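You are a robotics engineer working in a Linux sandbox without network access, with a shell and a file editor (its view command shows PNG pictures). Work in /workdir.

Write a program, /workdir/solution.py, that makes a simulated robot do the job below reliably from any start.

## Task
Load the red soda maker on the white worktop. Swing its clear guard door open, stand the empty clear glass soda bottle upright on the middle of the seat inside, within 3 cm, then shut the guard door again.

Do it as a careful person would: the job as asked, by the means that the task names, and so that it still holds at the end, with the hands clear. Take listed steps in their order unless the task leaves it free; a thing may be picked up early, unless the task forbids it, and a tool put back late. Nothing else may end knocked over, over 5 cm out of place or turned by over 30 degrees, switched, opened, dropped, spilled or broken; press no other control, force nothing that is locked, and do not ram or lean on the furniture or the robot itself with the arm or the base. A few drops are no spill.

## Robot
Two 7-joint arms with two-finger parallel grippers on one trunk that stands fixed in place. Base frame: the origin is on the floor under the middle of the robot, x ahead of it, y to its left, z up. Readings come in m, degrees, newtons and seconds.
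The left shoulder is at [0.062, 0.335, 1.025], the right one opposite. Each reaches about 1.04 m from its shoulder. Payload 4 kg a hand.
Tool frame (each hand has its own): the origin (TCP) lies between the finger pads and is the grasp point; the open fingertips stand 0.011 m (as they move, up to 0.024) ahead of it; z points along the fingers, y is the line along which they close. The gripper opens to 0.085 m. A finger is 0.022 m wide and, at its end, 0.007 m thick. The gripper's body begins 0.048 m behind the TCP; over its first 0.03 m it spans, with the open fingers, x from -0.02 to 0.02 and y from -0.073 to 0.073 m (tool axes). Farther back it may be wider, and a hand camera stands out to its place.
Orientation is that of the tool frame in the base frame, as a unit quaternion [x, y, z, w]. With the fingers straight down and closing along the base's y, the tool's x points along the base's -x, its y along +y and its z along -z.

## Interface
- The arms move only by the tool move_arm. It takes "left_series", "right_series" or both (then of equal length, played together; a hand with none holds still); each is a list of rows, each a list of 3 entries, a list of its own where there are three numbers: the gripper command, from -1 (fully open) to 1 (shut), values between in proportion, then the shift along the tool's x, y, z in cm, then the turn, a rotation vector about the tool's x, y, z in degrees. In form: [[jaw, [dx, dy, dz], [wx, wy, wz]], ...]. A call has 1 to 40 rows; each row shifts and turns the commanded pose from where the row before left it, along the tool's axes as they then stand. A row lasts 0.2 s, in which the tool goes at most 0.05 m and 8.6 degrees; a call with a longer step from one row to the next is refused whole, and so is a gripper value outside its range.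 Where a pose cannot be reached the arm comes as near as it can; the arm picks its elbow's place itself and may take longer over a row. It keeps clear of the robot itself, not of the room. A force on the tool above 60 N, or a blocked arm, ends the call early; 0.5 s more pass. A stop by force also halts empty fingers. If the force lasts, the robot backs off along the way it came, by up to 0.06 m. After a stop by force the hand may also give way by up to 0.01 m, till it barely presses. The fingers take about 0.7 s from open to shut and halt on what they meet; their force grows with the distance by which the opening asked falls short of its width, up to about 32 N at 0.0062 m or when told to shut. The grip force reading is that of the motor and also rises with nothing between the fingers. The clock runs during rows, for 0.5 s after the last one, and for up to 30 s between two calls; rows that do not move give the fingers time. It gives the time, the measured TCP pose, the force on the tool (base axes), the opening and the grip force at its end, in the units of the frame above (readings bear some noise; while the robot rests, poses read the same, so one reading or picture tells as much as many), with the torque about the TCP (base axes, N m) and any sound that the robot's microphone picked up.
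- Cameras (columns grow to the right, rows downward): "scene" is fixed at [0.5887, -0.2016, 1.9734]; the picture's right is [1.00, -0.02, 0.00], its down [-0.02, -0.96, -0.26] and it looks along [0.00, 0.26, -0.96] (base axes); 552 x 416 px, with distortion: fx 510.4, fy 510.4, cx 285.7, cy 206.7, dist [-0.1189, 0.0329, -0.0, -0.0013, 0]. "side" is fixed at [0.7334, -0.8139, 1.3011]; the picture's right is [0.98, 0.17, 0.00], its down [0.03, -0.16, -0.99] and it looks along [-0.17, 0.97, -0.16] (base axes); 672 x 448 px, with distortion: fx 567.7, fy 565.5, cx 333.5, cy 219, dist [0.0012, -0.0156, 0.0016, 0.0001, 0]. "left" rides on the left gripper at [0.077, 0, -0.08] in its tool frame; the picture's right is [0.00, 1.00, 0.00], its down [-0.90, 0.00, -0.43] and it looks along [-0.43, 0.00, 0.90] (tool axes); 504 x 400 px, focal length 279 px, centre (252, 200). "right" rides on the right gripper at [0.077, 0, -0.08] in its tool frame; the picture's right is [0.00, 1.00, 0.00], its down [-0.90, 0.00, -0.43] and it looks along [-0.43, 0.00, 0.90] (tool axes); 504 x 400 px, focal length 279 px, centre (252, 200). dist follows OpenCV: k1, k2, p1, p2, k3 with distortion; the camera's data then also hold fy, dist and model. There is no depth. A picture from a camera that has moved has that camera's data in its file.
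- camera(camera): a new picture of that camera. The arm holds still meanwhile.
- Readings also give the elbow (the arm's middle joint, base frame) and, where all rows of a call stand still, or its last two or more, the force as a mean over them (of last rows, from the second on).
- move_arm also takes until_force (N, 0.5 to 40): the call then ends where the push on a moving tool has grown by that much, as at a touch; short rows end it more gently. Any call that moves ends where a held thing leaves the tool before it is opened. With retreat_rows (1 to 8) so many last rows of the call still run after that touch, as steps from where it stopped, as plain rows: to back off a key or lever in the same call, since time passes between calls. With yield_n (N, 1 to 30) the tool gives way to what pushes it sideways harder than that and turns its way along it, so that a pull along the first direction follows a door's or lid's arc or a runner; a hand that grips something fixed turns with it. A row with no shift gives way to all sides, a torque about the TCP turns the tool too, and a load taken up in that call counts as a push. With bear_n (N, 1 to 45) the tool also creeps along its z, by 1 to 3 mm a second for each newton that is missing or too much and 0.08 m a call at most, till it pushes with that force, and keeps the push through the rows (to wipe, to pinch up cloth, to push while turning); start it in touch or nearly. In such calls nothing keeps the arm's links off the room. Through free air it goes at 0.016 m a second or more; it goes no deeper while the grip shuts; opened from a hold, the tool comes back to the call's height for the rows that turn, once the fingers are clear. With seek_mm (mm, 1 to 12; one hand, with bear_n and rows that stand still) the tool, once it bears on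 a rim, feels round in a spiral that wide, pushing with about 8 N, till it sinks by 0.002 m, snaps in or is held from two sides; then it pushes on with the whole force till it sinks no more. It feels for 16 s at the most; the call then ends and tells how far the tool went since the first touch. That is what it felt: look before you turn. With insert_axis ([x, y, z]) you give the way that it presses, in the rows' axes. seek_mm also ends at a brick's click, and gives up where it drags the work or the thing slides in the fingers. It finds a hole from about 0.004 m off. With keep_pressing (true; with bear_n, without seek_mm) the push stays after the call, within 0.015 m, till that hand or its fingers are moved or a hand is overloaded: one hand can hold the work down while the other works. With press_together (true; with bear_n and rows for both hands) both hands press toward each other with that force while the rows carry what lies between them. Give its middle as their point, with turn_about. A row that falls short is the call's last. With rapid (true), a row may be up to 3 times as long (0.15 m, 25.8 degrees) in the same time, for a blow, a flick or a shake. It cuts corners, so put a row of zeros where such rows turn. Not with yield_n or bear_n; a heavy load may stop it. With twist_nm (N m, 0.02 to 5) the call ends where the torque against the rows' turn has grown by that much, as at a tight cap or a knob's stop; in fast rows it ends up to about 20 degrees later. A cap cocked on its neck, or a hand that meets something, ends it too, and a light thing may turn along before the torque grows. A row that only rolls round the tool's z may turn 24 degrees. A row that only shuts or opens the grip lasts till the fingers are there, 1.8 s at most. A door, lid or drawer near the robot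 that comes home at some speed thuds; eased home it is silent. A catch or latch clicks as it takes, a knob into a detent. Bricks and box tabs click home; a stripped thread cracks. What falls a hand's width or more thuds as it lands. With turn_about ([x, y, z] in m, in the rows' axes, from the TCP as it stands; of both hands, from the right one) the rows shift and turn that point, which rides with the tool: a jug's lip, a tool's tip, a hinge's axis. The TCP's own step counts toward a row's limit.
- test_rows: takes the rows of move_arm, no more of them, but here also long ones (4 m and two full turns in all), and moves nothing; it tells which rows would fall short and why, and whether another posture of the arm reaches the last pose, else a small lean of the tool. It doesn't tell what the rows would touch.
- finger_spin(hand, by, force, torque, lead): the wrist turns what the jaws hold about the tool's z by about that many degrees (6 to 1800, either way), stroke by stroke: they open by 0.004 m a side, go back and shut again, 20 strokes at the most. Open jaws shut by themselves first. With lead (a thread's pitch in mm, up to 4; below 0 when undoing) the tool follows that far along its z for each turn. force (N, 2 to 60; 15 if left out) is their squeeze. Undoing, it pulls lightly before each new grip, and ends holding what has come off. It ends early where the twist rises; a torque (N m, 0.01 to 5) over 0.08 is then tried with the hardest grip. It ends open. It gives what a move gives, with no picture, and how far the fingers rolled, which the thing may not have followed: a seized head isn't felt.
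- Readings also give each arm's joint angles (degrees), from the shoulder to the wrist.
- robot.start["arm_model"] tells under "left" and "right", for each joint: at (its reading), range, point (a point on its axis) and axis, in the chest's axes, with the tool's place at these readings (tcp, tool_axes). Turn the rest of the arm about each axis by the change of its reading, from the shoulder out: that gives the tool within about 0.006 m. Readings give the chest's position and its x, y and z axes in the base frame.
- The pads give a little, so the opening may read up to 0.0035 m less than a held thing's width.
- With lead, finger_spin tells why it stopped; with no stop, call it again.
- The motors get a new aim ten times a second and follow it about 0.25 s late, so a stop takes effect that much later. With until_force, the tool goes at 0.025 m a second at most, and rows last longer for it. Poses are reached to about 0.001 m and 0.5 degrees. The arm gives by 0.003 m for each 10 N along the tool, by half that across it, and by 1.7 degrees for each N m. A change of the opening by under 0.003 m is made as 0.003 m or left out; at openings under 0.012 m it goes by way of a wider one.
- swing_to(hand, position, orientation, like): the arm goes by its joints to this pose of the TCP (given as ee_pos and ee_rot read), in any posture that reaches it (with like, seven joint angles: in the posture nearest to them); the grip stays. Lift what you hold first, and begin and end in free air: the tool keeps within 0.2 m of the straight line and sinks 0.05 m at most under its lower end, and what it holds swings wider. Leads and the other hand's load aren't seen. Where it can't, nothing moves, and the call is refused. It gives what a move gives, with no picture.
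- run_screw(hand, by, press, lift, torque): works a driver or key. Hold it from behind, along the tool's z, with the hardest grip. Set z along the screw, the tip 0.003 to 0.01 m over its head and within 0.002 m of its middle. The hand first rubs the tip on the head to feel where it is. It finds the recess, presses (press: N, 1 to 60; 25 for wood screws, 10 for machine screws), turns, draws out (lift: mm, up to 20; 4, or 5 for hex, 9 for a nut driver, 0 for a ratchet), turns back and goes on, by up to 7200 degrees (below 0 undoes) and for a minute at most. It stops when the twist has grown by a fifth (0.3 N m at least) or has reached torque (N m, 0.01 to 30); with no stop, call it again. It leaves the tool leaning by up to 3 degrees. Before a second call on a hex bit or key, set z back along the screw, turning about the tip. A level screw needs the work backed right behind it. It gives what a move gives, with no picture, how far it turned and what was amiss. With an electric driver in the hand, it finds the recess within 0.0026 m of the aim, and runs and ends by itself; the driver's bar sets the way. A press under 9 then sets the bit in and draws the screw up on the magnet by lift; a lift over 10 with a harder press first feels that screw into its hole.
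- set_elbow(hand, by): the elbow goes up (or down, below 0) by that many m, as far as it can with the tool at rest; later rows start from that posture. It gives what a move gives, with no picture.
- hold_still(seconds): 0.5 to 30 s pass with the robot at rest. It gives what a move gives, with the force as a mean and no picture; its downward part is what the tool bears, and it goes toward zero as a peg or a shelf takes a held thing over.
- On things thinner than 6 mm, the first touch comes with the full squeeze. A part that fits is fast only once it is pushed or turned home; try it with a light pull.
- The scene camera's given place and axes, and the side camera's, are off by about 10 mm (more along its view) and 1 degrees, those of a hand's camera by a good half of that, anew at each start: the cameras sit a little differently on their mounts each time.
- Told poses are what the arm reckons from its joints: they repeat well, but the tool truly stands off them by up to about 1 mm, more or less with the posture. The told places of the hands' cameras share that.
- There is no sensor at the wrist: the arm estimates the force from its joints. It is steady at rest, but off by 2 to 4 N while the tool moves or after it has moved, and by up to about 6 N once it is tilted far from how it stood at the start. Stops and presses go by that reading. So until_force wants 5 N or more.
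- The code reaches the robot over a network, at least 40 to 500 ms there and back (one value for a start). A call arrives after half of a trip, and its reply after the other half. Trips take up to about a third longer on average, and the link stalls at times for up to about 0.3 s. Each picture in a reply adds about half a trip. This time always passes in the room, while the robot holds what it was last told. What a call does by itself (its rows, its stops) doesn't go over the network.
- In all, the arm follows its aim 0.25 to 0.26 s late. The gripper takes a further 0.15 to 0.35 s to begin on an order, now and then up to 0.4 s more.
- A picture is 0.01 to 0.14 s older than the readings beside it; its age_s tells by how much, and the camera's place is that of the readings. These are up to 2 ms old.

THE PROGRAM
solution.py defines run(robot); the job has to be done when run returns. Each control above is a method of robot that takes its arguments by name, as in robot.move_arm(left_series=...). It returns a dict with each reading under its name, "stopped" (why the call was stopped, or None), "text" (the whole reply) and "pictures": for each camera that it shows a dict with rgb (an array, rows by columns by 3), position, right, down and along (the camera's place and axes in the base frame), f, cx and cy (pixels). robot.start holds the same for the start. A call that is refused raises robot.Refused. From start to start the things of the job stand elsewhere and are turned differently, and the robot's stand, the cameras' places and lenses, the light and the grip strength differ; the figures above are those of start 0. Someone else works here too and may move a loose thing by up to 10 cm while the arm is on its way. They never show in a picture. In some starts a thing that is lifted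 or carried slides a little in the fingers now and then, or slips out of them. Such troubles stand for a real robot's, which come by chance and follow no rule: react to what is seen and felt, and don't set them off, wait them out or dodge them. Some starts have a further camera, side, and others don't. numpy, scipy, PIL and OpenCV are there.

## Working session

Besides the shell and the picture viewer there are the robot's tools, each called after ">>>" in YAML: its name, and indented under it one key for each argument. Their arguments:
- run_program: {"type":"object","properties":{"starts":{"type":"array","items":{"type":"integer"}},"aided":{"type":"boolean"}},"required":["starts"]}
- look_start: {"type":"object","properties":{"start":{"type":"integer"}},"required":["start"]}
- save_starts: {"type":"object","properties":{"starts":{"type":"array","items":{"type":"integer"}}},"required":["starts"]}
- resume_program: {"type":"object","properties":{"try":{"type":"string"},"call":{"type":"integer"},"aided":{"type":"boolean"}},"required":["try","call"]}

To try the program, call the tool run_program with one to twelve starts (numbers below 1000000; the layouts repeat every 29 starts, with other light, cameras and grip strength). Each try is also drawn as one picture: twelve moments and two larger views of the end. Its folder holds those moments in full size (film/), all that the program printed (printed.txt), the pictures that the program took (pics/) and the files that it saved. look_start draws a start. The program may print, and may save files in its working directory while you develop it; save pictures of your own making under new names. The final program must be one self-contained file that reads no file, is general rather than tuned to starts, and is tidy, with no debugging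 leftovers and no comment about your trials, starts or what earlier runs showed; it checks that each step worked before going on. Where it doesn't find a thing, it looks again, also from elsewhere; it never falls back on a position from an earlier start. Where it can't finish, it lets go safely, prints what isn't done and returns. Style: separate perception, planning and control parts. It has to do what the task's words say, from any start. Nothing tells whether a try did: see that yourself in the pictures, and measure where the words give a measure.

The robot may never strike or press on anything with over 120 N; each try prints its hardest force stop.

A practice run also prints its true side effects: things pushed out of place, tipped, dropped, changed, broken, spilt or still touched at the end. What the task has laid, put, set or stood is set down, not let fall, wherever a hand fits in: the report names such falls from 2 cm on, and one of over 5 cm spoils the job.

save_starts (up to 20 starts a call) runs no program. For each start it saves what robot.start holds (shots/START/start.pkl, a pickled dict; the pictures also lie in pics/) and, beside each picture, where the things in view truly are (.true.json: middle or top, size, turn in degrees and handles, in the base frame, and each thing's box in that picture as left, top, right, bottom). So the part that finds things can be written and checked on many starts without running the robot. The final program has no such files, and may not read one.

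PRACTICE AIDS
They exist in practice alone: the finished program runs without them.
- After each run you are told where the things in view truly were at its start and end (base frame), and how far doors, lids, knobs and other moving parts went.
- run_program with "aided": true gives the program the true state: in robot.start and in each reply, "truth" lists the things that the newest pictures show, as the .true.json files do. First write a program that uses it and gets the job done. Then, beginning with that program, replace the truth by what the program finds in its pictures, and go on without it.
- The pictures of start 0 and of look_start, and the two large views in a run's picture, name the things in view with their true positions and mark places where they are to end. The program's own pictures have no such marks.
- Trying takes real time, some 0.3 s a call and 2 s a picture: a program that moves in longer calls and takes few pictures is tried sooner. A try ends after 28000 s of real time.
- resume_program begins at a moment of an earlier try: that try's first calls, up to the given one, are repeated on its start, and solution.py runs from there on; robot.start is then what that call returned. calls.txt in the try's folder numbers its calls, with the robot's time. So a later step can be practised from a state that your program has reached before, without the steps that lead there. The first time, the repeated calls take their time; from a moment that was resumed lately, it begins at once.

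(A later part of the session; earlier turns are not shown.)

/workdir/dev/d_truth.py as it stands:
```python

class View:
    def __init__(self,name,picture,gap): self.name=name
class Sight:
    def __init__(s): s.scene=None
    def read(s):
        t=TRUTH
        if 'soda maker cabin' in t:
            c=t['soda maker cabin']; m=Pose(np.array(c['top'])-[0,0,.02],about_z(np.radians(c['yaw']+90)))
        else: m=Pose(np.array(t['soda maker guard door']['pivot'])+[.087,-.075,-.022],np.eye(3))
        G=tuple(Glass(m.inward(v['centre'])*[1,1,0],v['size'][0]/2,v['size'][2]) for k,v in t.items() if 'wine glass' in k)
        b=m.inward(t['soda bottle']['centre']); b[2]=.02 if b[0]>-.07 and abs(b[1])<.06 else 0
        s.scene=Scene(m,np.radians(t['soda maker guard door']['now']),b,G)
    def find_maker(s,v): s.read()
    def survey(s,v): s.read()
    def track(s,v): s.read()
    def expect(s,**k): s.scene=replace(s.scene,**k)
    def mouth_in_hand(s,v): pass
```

```bash
cd /workdir; ls; ls -la dev; cat dev/build.sh; cat dev/p0_head.py dev/p1_shapes.py
```

```text
__pycache__
dev
pics
runs
shots
solution.py
start0
view
total 376
drwxr-xr-x 2 agent agent   4096 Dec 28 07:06 .
drwxr-xr-x 9 agent agent   4096 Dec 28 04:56 ..
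-rwxr-xr-x 1 agent agent    465 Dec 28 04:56 build.sh
-rw-r--r-- 1 agent agent   1005 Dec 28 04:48 common.py
-rw-r--r-- 1 agent agent   1865 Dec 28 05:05 d_log.py
-rw-r--r-- 1 agent agent    861 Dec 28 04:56 d_truth.py
-rw-r--r-- 1 agent agent   4372 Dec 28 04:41 fitdims.py
-rw-r--r-- 1 agent agent   1586 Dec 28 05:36 geo.py
-rw-r--r-- 1 agent agent   2330 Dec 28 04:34 kin.py
-rw-r--r-- 1 agent agent   2554 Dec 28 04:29 lib0.py
-rw-r--r-- 1 agent agent   2479 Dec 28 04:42 m2.py
-rw-r--r-- 1 agent agent   1180 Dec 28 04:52 m3.py
-rw-r--r-- 1 agent agent    477 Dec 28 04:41 mounts.pkl
-rw-r--r-- 1 agent agent   5207 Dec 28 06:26 old_p2.py
-rw-r--r-- 1 agent agent  19260 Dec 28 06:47 old_p3.py
-rw-r--r-- 1 agent agent   1741 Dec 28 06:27 p0_head.py
-rw-r--r-- 1 agent agent   4938 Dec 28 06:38 p1_shapes.py
-rw-r--r-- 1 agent agent   5207 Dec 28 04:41 p2_vision.py
-rw-r--r-- 1 agent agent   6329 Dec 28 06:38 p2a.py
-rw-r--r-- 1 agent agent   8696 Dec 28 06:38 p2b.py
-rw-r--r-- 1 agent agent   2259 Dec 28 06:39 p2c.py
-rw-r--r-- 1 agent agent  20330 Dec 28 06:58 p3_planning.py
-rw-r--r-- 1 agent agent   4177 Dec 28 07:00 p4_control.py
-rw-r--r-- 1 agent agent   7782 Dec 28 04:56 p5_job.py
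-rw-r--r-- 1 agent agent    489 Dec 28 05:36 slides.py
-rw-r--r-- 1 agent agent 110228 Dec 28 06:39 states.pkl
-rw-r--r-- 1 agent agent  25884 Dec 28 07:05 states2.pkl
-rw-r--r-- 1 agent agent    527 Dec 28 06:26 t1.py
-rw-r--r-- 1 agent agent   2743 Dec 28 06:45 t10.py
-rw-r--r-- 1 agent agent   1473 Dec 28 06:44 t11.py
-rw-r--r-- 1 agent agent    929 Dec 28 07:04 t12.py
-rw-r--r-- 1 agent agent    670 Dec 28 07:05 t13.py
-rw-r--r-- 1 agent agent   2629 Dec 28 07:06 t14.py
-rw-r--r-- 1 agent agent   1343 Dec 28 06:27 t2.py
-rw-r--r-- 1 agent agent    753 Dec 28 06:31 t3.py
-rw-r--r-- 1 agent agent    757 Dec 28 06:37 t4.py
-rw-r--r-- 1 agent agent    613 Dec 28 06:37 t5.py
-rw-r--r-- 1 agent agent   1447 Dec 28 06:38 t6.py
-rw-r--r-- 1 agent agent   1350 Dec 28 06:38 t7.py
-rw-r--r-- 1 agent agent   1822 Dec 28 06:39 t8.py
-rw-r--r-- 1 agent agent   2062 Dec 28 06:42 t9.py
-rw-r--r-- 1 agent agent    758 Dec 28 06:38 tload.py
-rw-r--r-- 1 agent agent   2167 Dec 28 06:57 tplan.py
-rw-r--r-- 1 agent agent    206 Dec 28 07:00 x_look.py
-rw-r--r-- 1 agent agent   1263 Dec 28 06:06 x_slide.py
#!/bin/bash
cd /workdir/dev
case $1 in
 truth) cat p0_head.py p1_shapes.py d_truth.py p3_planning.py p4_control.py p5_job.py d_log.py > ../solution.py;;
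 log) cat p0_head.py p1_shapes.py p2_vision.py p3_planning.py p4_control.py p5_job.py d_log.py > ../solution.py;;
 final) cat p0_head.py p1_shapes.py p2_vision.py p3_planning.py p4_control.py p5_job.py | grep -v 'print(f\?"DEV' > ../solution.py;;
esac
python -m py_compile ../solution.py && wc -l ../solution.py
"""Load the soda maker: open its guard door, stand the bottle on the seat, shut the door.

Parts: shapes (what the things look like), perception (where they are), planning (how an
arm gets there), control (moving and checking) and the job itself.

The maker's frame has its origin on the worktop under the middle of the seat, x pointing
into the cabin, y to the hinge side and z up. Lengths are in m, angles in radians.
"""
from dataclasses import dataclass, replace
from functools import cache
from itertools import product

import cv2
import numpy as np
from scipy import ndimage
from scipy.spatial.transform import Rotation

HANDS = ("left", "right")
UP = np.array([0.0, 0.0, 1.0])
DEGREE = np.pi / 180


class Trouble(Exception):
    """A step did not work out."""


def norm(vectors):
    return np.linalg.norm(vectors, axis=-1)


def about_z(angle):
    c, s = np.cos(angle), np.sin(angle)
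    return np.array([[c, -s, 0.0], [s, c, 0.0], [0.0, 0.0, 1.0]])


@dataclass(frozen=True)
class Pose:
    pos: np.ndarray
    rot: np.ndarray

    def outward(self, points):
        """Points of this frame, given in the parent frame."""
        return np.asarray(points) @ self.rot.T + self.pos

    def inward(self, points):
        """Points of the parent frame, given in this frame."""
        return (np.asarray(points) - self.pos) @ self.rot

    def __matmul__(self, inner):
        return Pose(self.outward(inner.pos), self.rot @ inner.rot)

    def inverse(self):
        return Pose(-self.pos @ self.rot, self.rot.T)

    def moved(self, by):
        return Pose(self.pos + by, self.rot)

    def backed(self, distance, rise=0.0):
        return self.moved(rise * UP - distance * self.rot[:, 2])


BASE = Pose(np.zeros(3), np.eye(3))


# ------------------------------------------------------------------ shapes

DARK, LIGHT, UNKNOWN = -1, 1, 0
WORKTOP_HEIGHT = 0.91
WORKTOP_AREA = np.array([[-0.44, -0.32], [0.10, 0.46]])
SEAT_HEIGHT = 0.02
HINGE = np.array([-0.087, 0.075, 0.0])
HANDLE = np.array([-0.0355, -0.135, 0.262])

# Boxes are (low corner, high corner, shade); those of the door are measured from the hinge.
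PLATE_BOX = ((-0.0994, -0.0993, 0.000), (0.137, 0.0993, 0.004), DARK)
CABIN_BOXES = (
    ((-0.075, -0.074, 0.004), (0.077, 0.074, 0.020), DARK),
    ((-0.075, 0.065, 0.020), (0.077, 0.074, 0.478), DARK),
    ((-0.075, -0.074, 0.020), (0.077, -0.065, 0.478), DARK),
    ((0.065, -0.065, 0.020), (0.077, 0.065, 0.478), DARK),
    ((-0.075, -0.075, 0.478), (0.075, 0.075, 0.5575), DARK),
)
FRAME_BOXES = (
    ((0.000, -0.014, 0.021), (0.011, -0.001, 0.476), LIGHT),
    ((0.000, -0.1496, 0.021), (0.011, -0.1217, 0.476), LIGHT),
    ((0.000, -0.1217, 0.461), (0.011, -0.014, 0.476), LIGHT),
    ((0.000, -0.1217, 0.021), (0.011, -0.014, 0.0345), LIGHT),
)
HANDLE_BOXES = (
    ((-0.039, -0.1385, 0.210), (-0.032, -0.1315, 0.290), DARK),
    ((-0.030, -0.1385, 0.1995), (0.000, -0.1315, 0.2065), DARK),
    ((-0.030, -0.1385, 0.2895), (0.000, -0.1315, 0.2965), DARK),
)

# Solids that the robot keeps clear of are (low corner, high corner, margin).
DOOR_SOLIDS = (
    ((0.000, -0.150, 0.021), (0.011, 0.000, 0.476), 0.0),
    ((-0.041, -0.140, 0.198), (0.000, -0.130, 0.298), 0.0),
)
FITTINGS = (
    ((-0.45, -1.50, -0.91), (0.20, 0.47, 0.00), 0.005),    # counter
    ((0.178, -1.50, 0.00), (0.60, 0.60, 1.60), 0.015),     # back wall
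    ((-0.50, 0.466, -0.91), (0.20, 1.10, 1.40), 0.015),    # tall cabinet
    ((-0.19, -1.50, 0.55), (0.18, -0.08, 1.40), 0.015),    # wall cupboards
    ((-0.22, -0.08, 0.58), (0.18, 0.15, 0.80), 0.015),     # clamp lever
    ((-0.14, 0.18, 0.00), (0.08, 0.38, 0.14), 0.008),      # glass polisher
    ((-0.06, 0.24, 0.14), (0.03, 0.32, 0.30), 0.008),      # its mop
    ((0.05, -0.17, 0.00), (0.13, -0.075, 0.40), 0.010),    # gas cylinder
    ((-0.18, -0.62, 0.00), (0.15, -0.42, 0.32), 0.015),    # tap
)
LOOSE_THINGS_LAYER = ((-0.45, -0.33, 0.00), (0.10, 0.47, 0.255), 0.005)
TRUNK_SOLIDS = (
    ((-0.12, -0.46, 0.00), (0.16, 0.46, 0.75), 0.03),
    ((-0.09, -0.04, 0.75), (0.00, 0.04, 1.50), 0.03),
    ((-0.10, -0.09, 1.47), (0.05, 0.09, 1.63), 0.03),
)

HAND_CAMERA = Pose(np.array([0.077, 0.0, -0.08]), Rotation.from_euler("zy", (90, -25.5), degrees=True).as_matrix())

# Glassware, as (radius, height) pairs from the foot up.
BOTTLE = ((0.042, 0.0), (0.042, 0.158), (0.0345, 0.193), (0.0175, 0.226), (0.0175, 0.25))
WINE_GLASSES = (
    ((0.012, 0.090), (0.026, 0.105), (0.033, 0.122), (0.035, 0.142), (0.033, 0.168), (0.029, 0.195)),
    ((0.014, 0.093), (0.031, 0.109), (0.040, 0.128), (0.042, 0.150), (0.039, 0.182), (0.033, 0.215)),
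)
BOTTLE_RADIUS, (NECK_RADIUS, BOTTLE_HEIGHT) = BOTTLE[0][0], BOTTLE[-1]


@dataclass(frozen=True)
class Glass:
    foot: np.ndarray
    radius: float
    height: float


@dataclass(frozen=True)
class Scene:
    """The maker in the base frame, its door's angle, and the glassware in the maker's frame."""
    maker: Pose
    door: float = 0.0
    bottle: np.ndarray = None
    glasses: tuple = ()


def door_frame(angle):
    return Pose(HINGE, about_z(-angle))


def fingertip(gap):
    """How far the fingertips stand ahead of the TCP at this opening."""
    return np.sqrt(0.057 ** 2 - (gap / 2 - 0.005) ** 2) - 0.032


def finger_boxes(gap):
    """For each finger, its pad and blanks that cover the links behind it, in the tool frame."""
    tip, inner = fingertip(gap) - 0.0018, gap / 2 - 0.0004
    left = (((-0.0106, inner, tip - 0.036), (0.0084, inner + 0.007, tip), DARK),
            ((-0.011, inner + 0.007, tip - 0.036), (0.014, inner + 0.018, tip - 0.001), UNKNOWN),
            ((-0.022, inner - 0.006, -0.06), (0.022, 0.08, tip - 0.034), UNKNOWN))
    right = tuple(((lo[0], -hi[1], lo[2]), (hi[0], -lo[1], hi[2]), shade) for lo, hi, shade in left)
    return left, right


def hand_spheres(gap):
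    """Rows of x, y, z and radius that cover the hand and its cameras, in the tool frame."""
    tip = fingertip(gap)
    pad = [(gap / 2 + 0.006, tip - back, 0.006) for back in (0.006, 0.018, 0.030)]
    knuckle = np.linspace((gap / 2 + 0.0255, tip - 0.051, 0.007), (0.0585 + 0.03 * gap, -0.064 - 0.25 * gap, 0.007), 5)
    side = [(x, *rest) for x in (-0.006, 0.006) for rest in (*pad, *knuckle)]
    side += [(0, gap / 2 + 0.016, tip - 0.040, 0.012), (0, 0.02, -0.078, 0.030), (-0.036, 0.015, -0.100, 0.017),
             (-0.036, 0.015, -0.120, 0.017), (0.060, 0.022, -0.155, 0.028)]
    middle = [(0.080, 0, -0.085, 0.022), (0.050, 0, -0.090, 0.025), (0, 0, -0.110, 0.040),
              (0, 0, -0.160, 0.048), (0, 0, -0.210, 0.048), (0, 0, -0.260, 0.048), (0, 0, -0.310, 0.060)]
    return np.vstack([side, np.multiply(side, (1, -1, 1, 1)), middle])
```

```bash
cd /workdir; cat dev/p2a.py dev/p2b.py dev/p2c.py
```

```text
# ------------------------------------------------------------------ perception

@dataclass(frozen=True)
class Camera:
    """A pinhole camera; the pose's axes are the picture's right, down and along."""
    pose: Pose
    focal: np.ndarray
    centre: np.ndarray

    def project(self, points):
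        local = self.pose.inward(points)
        return local[..., :2] / np.maximum(local[..., 2:], 1e-3) * self.focal + self.centre

    def rays(self, pixels):
        flat = (pixels - self.centre) / self.focal
        return np.concatenate([flat, np.ones_like(flat[..., :1])], -1) @ self.pose.rot.T

    def remounted(self, error):
        return replace(self, pose=self.pose @ Pose(error[:3], Rotation.from_rotvec(error[3:]).as_matrix()))

    def within(self, frame):
        return replace(self, pose=frame.inverse() @ self.pose)


class View:
    """One undistorted picture, with the pose and opening of the hand that carried the camera, if any."""

    def __init__(self, name, picture, gap=None):
        self.name, self.gap = name, gap
        focal = np.array([picture["f"], picture.get("fy", picture["f"])])
        centre = np.array([picture["cx"], picture["cy"]]) - 0.5
        axes = Rotation.from_matrix(np.array([picture[axis] for axis in ("right", "down", "along")]).T)
        self.told = Camera(Pose(np.array(picture["position"]), axes.as_matrix()), focal, centre)
        self.tool = self.told.pose @ HAND_CAMERA.inverse() if name in HANDS else None
        self.rgb = np.ascontiguousarray(picture["rgb"], np.float32)
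        self.size = np.array(self.rgb.shape[1::-1])
        if picture.get("dist") is not None:
            matrix = np.array([[focal[0], 0, centre[0]], [0, focal[1], centre[1]], [0, 0, 1]])
            maps = cv2.initUndistortRectifyMap(matrix, np.array(picture["dist"], float), None, matrix,
                                               self.size.tolist(), cv2.CV_32FC1)
            self.rgb = cv2.remap(self.rgb, *maps, cv2.INTER_CUBIC, borderMode=cv2.BORDER_REPLICATE).clip(0, 255)
        self.green = cv2.GaussianBlur(self.rgb[..., 1], (0, 0), 0.7)

    def shows(self, pixels, margin=1):
        return np.all((pixels >= margin) & (pixels <= self.size - 1 - margin), -1)

    def pick(self, layers, pixels, layer):
        """The values of a stack of pictures at the nearest pixels; zero outside the picture."""
        x, y = (np.clip(pixels[..., i] + 0.5, 0, self.size[i] - 1).astype(int) for i in (0, 1))
        return layers[layer, y, x] * self.shows(pixels)


def sample(image, pixels):
    return ndimage.map_coordinates(image, [pixels[..., 1], pixels[..., 0]], order=1, mode="nearest")


def grid(*axes):
    return np.stack(np.meshgrid(*axes, indexing="ij"), -1)


def span(reach, step):
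    return np.arange(-reach, reach + step / 2, step)


# Finding the maker by its colours

RED, WHITE, BLACK, NOT_RED, NOT_WHITE = range(5)


def colour_layers(view):
    red, green, blue = cv2.GaussianBlur(view.rgb, (0, 0), 1.5).transpose(2, 0, 1) + 4
    redness = np.clip((red / green - 2.0) * 2, -1, 1) * (red > 18)
    whiteness = np.minimum(np.clip((green - 105) / 30, -1, 1), np.clip((1.5 - red / blue) * 6, -1, 1))
    blackness = np.clip((70 - cv2.erode(red, np.ones((5, 5)))) / 25, -1, 1)
    return np.array([redness, whiteness, blackness, -redness, -whiteness])


def colour_marks():
    """Spots on and round the maker: place, the way that they face, colour and weight."""
    marks = []

    def mark(xs, ys, zs, facing, colour, weight):
        marks.extend((*point, *facing, colour, weight) for point in product(xs, ys, zs))

    across = (-0.055, 0.0, 0.055)
    mark(across, across, [0.558], UP, RED, 1.0)
    mark([-0.075], across, [0.49], (-1, 0, 0), RED, 1.0)
    mark([-0.112], np.linspace(-0.08, 0.08, 5), [0.0], (-1, 0, 1), WHITE, 1.0)
    mark([-0.094], np.linspace(-0.09, 0.09, 5), [0.004], (-1, 0, 0.3), BLACK, 1.0)
    mark([-0.087], [-0.02, 0.0, 0.02], [0.15, 0.35], (-1, 0, 0), NOT_WHITE, 0.5)
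    mark([-0.41, -0.30, -0.18], np.linspace(-0.28, 0.42, 6), [0.0], UP, WHITE, 0.7)
    mark([-0.48], np.linspace(-0.28, 0.35, 8), [0.0], (0.3, 0, 1), NOT_WHITE, 0.7)
    mark([-0.13], [0.20, 0.28, 0.36], [0.004], (-1, 0, 1), BLACK, 0.7)
    for side in (-1, 1):
        mark((-0.06, -0.02, 0.02), [side * 0.075], (0.04, 0.17, 0.3, 0.43, 0.53), (0, side, 0), RED, 0.7)
        mark((-0.09, -0.05, -0.01), [side * 0.09], [0.004], (0, side, 0), BLACK, 1.0)
        mark((-0.09, -0.05, -0.01), [side * 0.125], [0.0], (0, side, 0.1), WHITE, 1.0)
        mark(across, [side * 0.11], [0.558], UP, NOT_RED, 0.4)
    mark([-0.115], across, [0.558], (1, 0, 0.1), NOT_RED, 0.4)
    marks = np.array(marks)
    return marks[:, :3], marks[:, 3:6], marks[:, 6].astype(int), marks[:, 7]


def maker_at(x, y, yaw, z=WORKTOP_HEIGHT):
    return Pose(np.array([x, y, z]), about_z(yaw))


def locate_maker(views):
    """The x, y and yaw at which the maker's colours fit the pictures best."""
    points, facing, colours, weights = colour_marks()
    layers = [colour_layers(view) for view in views]

    def scores(places, yaw):
        rot, total = about_z(yaw), np.zeros(len(places))
        spots = points @ rot.T + np.c_[places, np.full(len(places), WORKTOP_HEIGHT)][:, None]
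        for view, layer in zip(views, layers):
            seen = np.sum((view.told.pose.pos - spots) * (facing @ rot.T), -1) > 0
            total += (view.pick(layer, view.told.project(spots), colours) * seen) @ weights
        return total

    def best(places, yaws):
        table = np.array([scores(places, yaw) for yaw in yaws])
        row, column = np.unravel_index(np.argmax(table), table.shape)
        return table[row, column], places[column], yaws[row]

    places = grid(np.arange(0.0, 1.25, 0.03), span(1.2, 0.03)).reshape(-1, 2)
    places = places[np.abs(norm(places) - 0.9) < 0.35]
    bearings = np.arctan2(places[:, 1], places[:, 0])
    rough = [best(places[np.abs(bearings - yaw) < 60 * DEGREE], [yaw]) for yaw in span(96, 8) * DEGREE]
    nearby = grid(span(0.04, 0.008), span(0.04, 0.008)).reshape(-1, 2)
    fine = [best(place + nearby, yaw + span(6, 1.5) * DEGREE)
            for _, place, yaw in sorted(rough, key=lambda fit: -fit[0])[:4]]
    score, place, yaw = max(fine, key=lambda fit: fit[0])
    print("DEV colour score", round(score, 1))
    return (*place, yaw)


# Fitting the maker, its door and the cameras' mounts to the edges in the pictures

MAKER, DOOR, *FINGERS = range(4)


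def cast(camera, pixels, solids):
    """Shade and depth of the nearest box behind each pixel; empty space counts as light."""
    rays = camera.rays(pixels)
    shade, depth = np.full(len(rays), LIGHT), np.full(len(rays), np.inf)
    for frame, parts in solids:
        start, local = frame.inward(camera.pose.pos), rays @ frame.rot + 1e-12
        for lo, hi, part_shade in parts:
            a, b = (lo - start) / local, (hi - start) / local
            enter, leave = np.minimum(a, b).max(1), np.maximum(a, b).min(1)
            hit = (enter < leave) & (enter > 0) & (enter < depth)
            shade[hit], depth[hit] = part_shade, enter[hit]
    return shade, depth


@cache
def box_edges(parts, spacing):
    """Points along the edges of boxes, and the direction of the edge at each."""
    points, directions = [], []
    for lo, hi, shade in parts:
        size = np.subtract(hi, lo)
        for axis in np.flatnonzero((size > 1.5 * spacing) & (shade != UNKNOWN)):
            count = int(size[axis] / spacing)
            for corner in ((0, 0, 0), (0, 0, 1), (0, 1, 0), (0, 1, 1)):
                shares = np.tile(np.roll(corner, axis), (count, 1)).astype(float)
                shares[:, axis] = (np.arange(count) + 0.5) / count
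                points.append(lo + shares * size)
                directions.append(np.tile(np.eye(3)[axis], (count, 1)))
    return np.vstack(points), np.vstack(directions)


def visible_edges(view, camera, solids, which):
    """Edge points of one solid that part dark from light: its points, their pixels, normals toward the light."""
    frame, parts = solids[which]
    body, handle = [part for part in parts if part not in HANDLE_BOXES], [part for part in parts if part in HANDLE_BOXES]
    sets = [box_edges(tuple(some), spacing) for some, spacing in (
        (body, 0.003 if which in FINGERS else 0.010), (handle, 0.004)) if some]
    points, directions = map(np.vstack, zip(*sets))
    pixels = camera.project(frame.outward(points))
    along = camera.project(frame.outward(points + 1e-3 * directions)) - pixels
    normals = along[:, ::-1] * (1, -1) / (norm(along)[:, None] + 1e-12)
    shade_ahead, depth_ahead = cast(camera, pixels + 0.1 * normals, solids)
    shade_behind, depth_behind = cast(camera, pixels - 0.1 * normals, solids)
    depth = camera.pose.inward(frame.outward(points))[:, 2]
    keep = (shade_ahead * shade_behind < 0) & (np.minimum(depth_ahead, depth_behind) > depth - 0.006)
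    keep &= view.shows(pixels, 4)
    return points[keep], pixels[keep], (normals * shade_ahead[:, None])[keep]


def contrast_along(view, pixels, normals, width=1.0):
    dark, light = sample(view.green, pixels - width * normals), sample(view.green, pixels + width * normals)
    return (light - dark) / (light + dark + 30)


def edge_offsets(view, pixels, normals, reach):
    """Offset along each normal to the likeliest step from dark to light, and that step's contrast."""
    steps = span(reach + 1.0, 0.5)
    profile = sample(view.green, pixels[:, None] + steps[:, None] * normals[:, None])
    rise = profile[:, 2:] - profile[:, :-2]
    contrast = (rise / (profile[:, 2:] + profile[:, :-2] + 30))[:, 1:-1]
    steps, before, here, after = steps[2:-2], rise[:, :-2], rise[:, 1:-1], rise[:, 2:]
    contrast = np.where((here >= before) & (here > after), contrast, 0)
    best = np.argmax(np.minimum(contrast, 0.12) * np.exp(-0.7 * (steps / reach) ** 2), 1)
    before, here, after, contrast = (a[np.arange(len(best)), best] for a in (before, here, after, contrast))
    shift = 0.25 * (after - before) / np.maximum(2 * here - before - after, 1e-6)
    return steps[best] + np.clip(shift, -0.5, 0.5), contrast


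def common_shift(view, pixels, normals, reach):
    """The shift in the picture that lays most of these edges on real ones."""
    shifts = grid(span(reach, 1.5), span(reach, 1.5)).reshape(-1, 2)
    contrast = contrast_along(view, pixels + shifts[:, None], normals, 1.5)
    return shifts[np.argmax(np.clip(contrast, -0.2, 0.2).sum(1))]


class MakerFit:
    """A Kalman filter over the maker's x, y, z and yaw, the door's angle and six errors for each camera's mount."""
    MAKER_SPREAD, DOOR_SPREAD = (0.015, 0.015, 0.002, 2.5 * DEGREE), 3 * DEGREE
    DRIFT = (0.0007, 0.0007, 0.0005, 0.1 * DEGREE, 0.3 * DEGREE)
    HAND_MOUNT_SPREAD = (0.004,) * 3 + (0.5 * DEGREE,) * 3
    FIXED_MOUNT_SPREAD = (0.010, 0.010, 0.020) + (1.0 * DEGREE,) * 3

    def __init__(self, cameras, x, y, yaw):
        self.slots = {name: np.arange(5 + 6 * i, 11 + 6 * i) for i, name in enumerate(cameras)}
        self.state = np.r_[x, y, WORKTOP_HEIGHT, yaw, np.zeros(1 + 6 * len(cameras))]
        mounts = [self.HAND_MOUNT_SPREAD if name in HANDS else self.FIXED_MOUNT_SPREAD for name in cameras]
        self.covariance = np.diag(np.r_[self.MAKER_SPREAD, self.DOOR_SPREAD, np.ravel(mounts)] ** 2)
        self.aligned = set()

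    @property
    def maker(self):
        return maker_at(*self.state[[0, 1, 3, 2]])

    @property
    def door(self):
        return self.state[4]

    def reset_door(self, angle):
        self.state[4] = angle
        self.covariance[4, :] = self.covariance[:, 4] = 0
        self.covariance[4, 4] = self.DOOR_SPREAD ** 2

    def camera(self, view):
        return view.told.remounted(self.state[self.slots[view.name]])

    def stage(self, view, state):
        """The camera and the solids in its view, were the state like this."""
        maker = maker_at(*state[[0, 1, 3, 2]])
        solids = [(maker, (PLATE_BOX, *CABIN_BOXES)), (maker @ door_frame(state[4]), FRAME_BOXES + HANDLE_BOXES)]
        if view.tool is not None:
            solids += [(view.tool, finger) for finger in finger_boxes(view.gap)]
        return view.told.remounted(state[self.slots[view.name]]), solids

    def evidence(self, view, state, which, reach, search):
        """The information and its pull on the state that one solid's edges give, and the share that was found."""
        camera, solids = self.stage(view, state)
        points, pixels, normals = visible_edges(view, camera, solids, which)
        if len(points) < 8:
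            return 0.0, 0.0, 0
        shift = common_shift(view, pixels, normals, search) if search else np.zeros(2)
        offsets, contrast = edge_offsets(view, pixels + shift, normals, reach)
        weights = (contrast > 0.035) / (1 + (offsets / (0.35 * reach)) ** 2) ** 2
        slopes = np.zeros((len(points), len(state)))
        for i in (*range(5), *self.slots[view.name]):
            camera, solids = self.stage(view, state + 1e-5 * np.eye(len(state))[i])
            slopes[:, i] = np.sum((camera.project(solids[which][0].outward(points)) - pixels) * normals, 1) / 1e-5
        blur = 0.5 + 0.0006 * camera.focal[0] / camera.pose.inward(solids[which][0].outward(points))[:, 2]
        weighted = slopes.T * weights / blur ** 2 * min(1, 25 / len(points))
        return weighted @ slopes, weighted @ (offsets + normals @ shift), weights.sum()

    def update(self, views):
        """Take in views of one moment; tells how many edge points bore the fit out."""
        prior = np.linalg.inv(self.covariance + np.diag(np.r_[self.DRIFT, np.zeros(len(self.state) - 5)] ** 2))
        state = self.state
        for search, reach in ((21, 4), (0, 6), (0, 4), (0, 3), (0, 2), (0, 2)):
            information, pull, found = prior.copy(), prior @ (self.state - state), 0
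            for view, which in product(views, (MAKER, DOOR, *FINGERS)):
                rough = search if view.name not in self.aligned else 0
                if (which in FINGERS and (view.gap or 0) < 0.08) or (which == DOOR and rough):
                    continue
                more, push, count = self.evidence(view, state, which, reach, rough)
                information, pull, found = information + more, pull + push, found + count * (which not in FINGERS)
            state = state + np.linalg.solve(information, pull)
        self.state, self.covariance = state, np.linalg.inv(information)
        self.aligned |= {view.name for view in views}
        return found

    def door_scores(self, views, angles):
        """How well the door's edges are borne out at each of these angles."""
        scores = np.zeros(len(angles))
        for view, (i, angle) in product(views, enumerate(angles)):
            camera, solids = self.stage(view, np.r_[self.state[:4], angle, self.state[5:]])
            _, pixels, normals = visible_edges(view, camera, solids, DOOR)
            scores[i] += np.sum(np.clip(contrast_along(view, pixels, normals, 1.5), -0.03, 0.15) - 0.04)
        return scores


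# Finding glassware by the thin dark lines of its outline

DIRECTIONS = 12


def line_layers(image, blur, contrast):
    """For each direction, how much each pixel looks like a dark line that runs that way, from -1 to 1."""
    image = np.log(image + 30)
    xx, xy, yy = (ndimage.gaussian_filter(image, blur, order) for order in ((0, 2), (1, 1), (2, 0)))
    angles = np.arange(DIRECTIONS, dtype=np.float32)[:, None, None] * np.pi / DIRECTIONS
    bends = np.sin(angles) ** 2 * xx - np.sin(2 * angles) * xy + np.cos(angles) ** 2 * yy
    return np.tanh(bends / (contrast * np.median(np.abs(bends[::6])) + 1e-4))


def line_scores(view, camera, layers, starts, ends):
    """How surely dark lines lie along each set of short strokes."""
    starts, ends = camera.project(starts), camera.project(ends)
    strokes = ends - starts
    direction = np.round(np.arctan2(strokes[..., 1], strokes[..., 0]) * DIRECTIONS / np.pi).astype(int) % DIRECTIONS
    lengths = np.minimum(norm(strokes), 4)
    return np.sum(view.pick(layers, (starts + ends) / 2, direction) * lengths, -1) / np.sqrt(lengths.sum(-1) + 1)


def circle(radius, height, angles):
    return np.stack(np.broadcast_arrays(radius * np.cos(angles), radius * np.sin(angles), height), -1)


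def outline(eye, feet, profile, rings):
    """Strokes along the rings and the silhouette of round things that stand at these places."""
    radii, heights = np.transpose(profile)
    z = np.linspace(heights[0], heights[-1], int(np.ptp(heights) / 0.01))
    r = np.interp(z, heights, radii) - 0.0007
    x, y, above = (eye - feet).T[..., None]
    cosine = (r[1:] + np.diff(r) / np.diff(z) * (above - z[1:])) / np.hypot(x, y)
    shown, turn = (np.abs(cosine) < 1)[..., None], np.arccos(np.clip(cosine, -1, 1))
    starts, ends = [], []
    for angles in (np.arctan2(y, x) + turn, np.arctan2(y, x) - turn):
        starts.append(circle(r[1:], z[1:], angles) * shown)
        ends.append(circle(r[:-1], z[:-1], angles) * shown)
    for ring in rings:
        points = np.tile(circle(*ring, np.linspace(0, 2 * np.pi, 21)), (len(feet), 1, 1)) * (1.008, 1.008, 1)
        starts.append(points[:, 1:])
        ends.append(points[:, :-1])
    return feet[:, None] + np.hstack(starts), feet[:, None] + np.hstack(ends)
```

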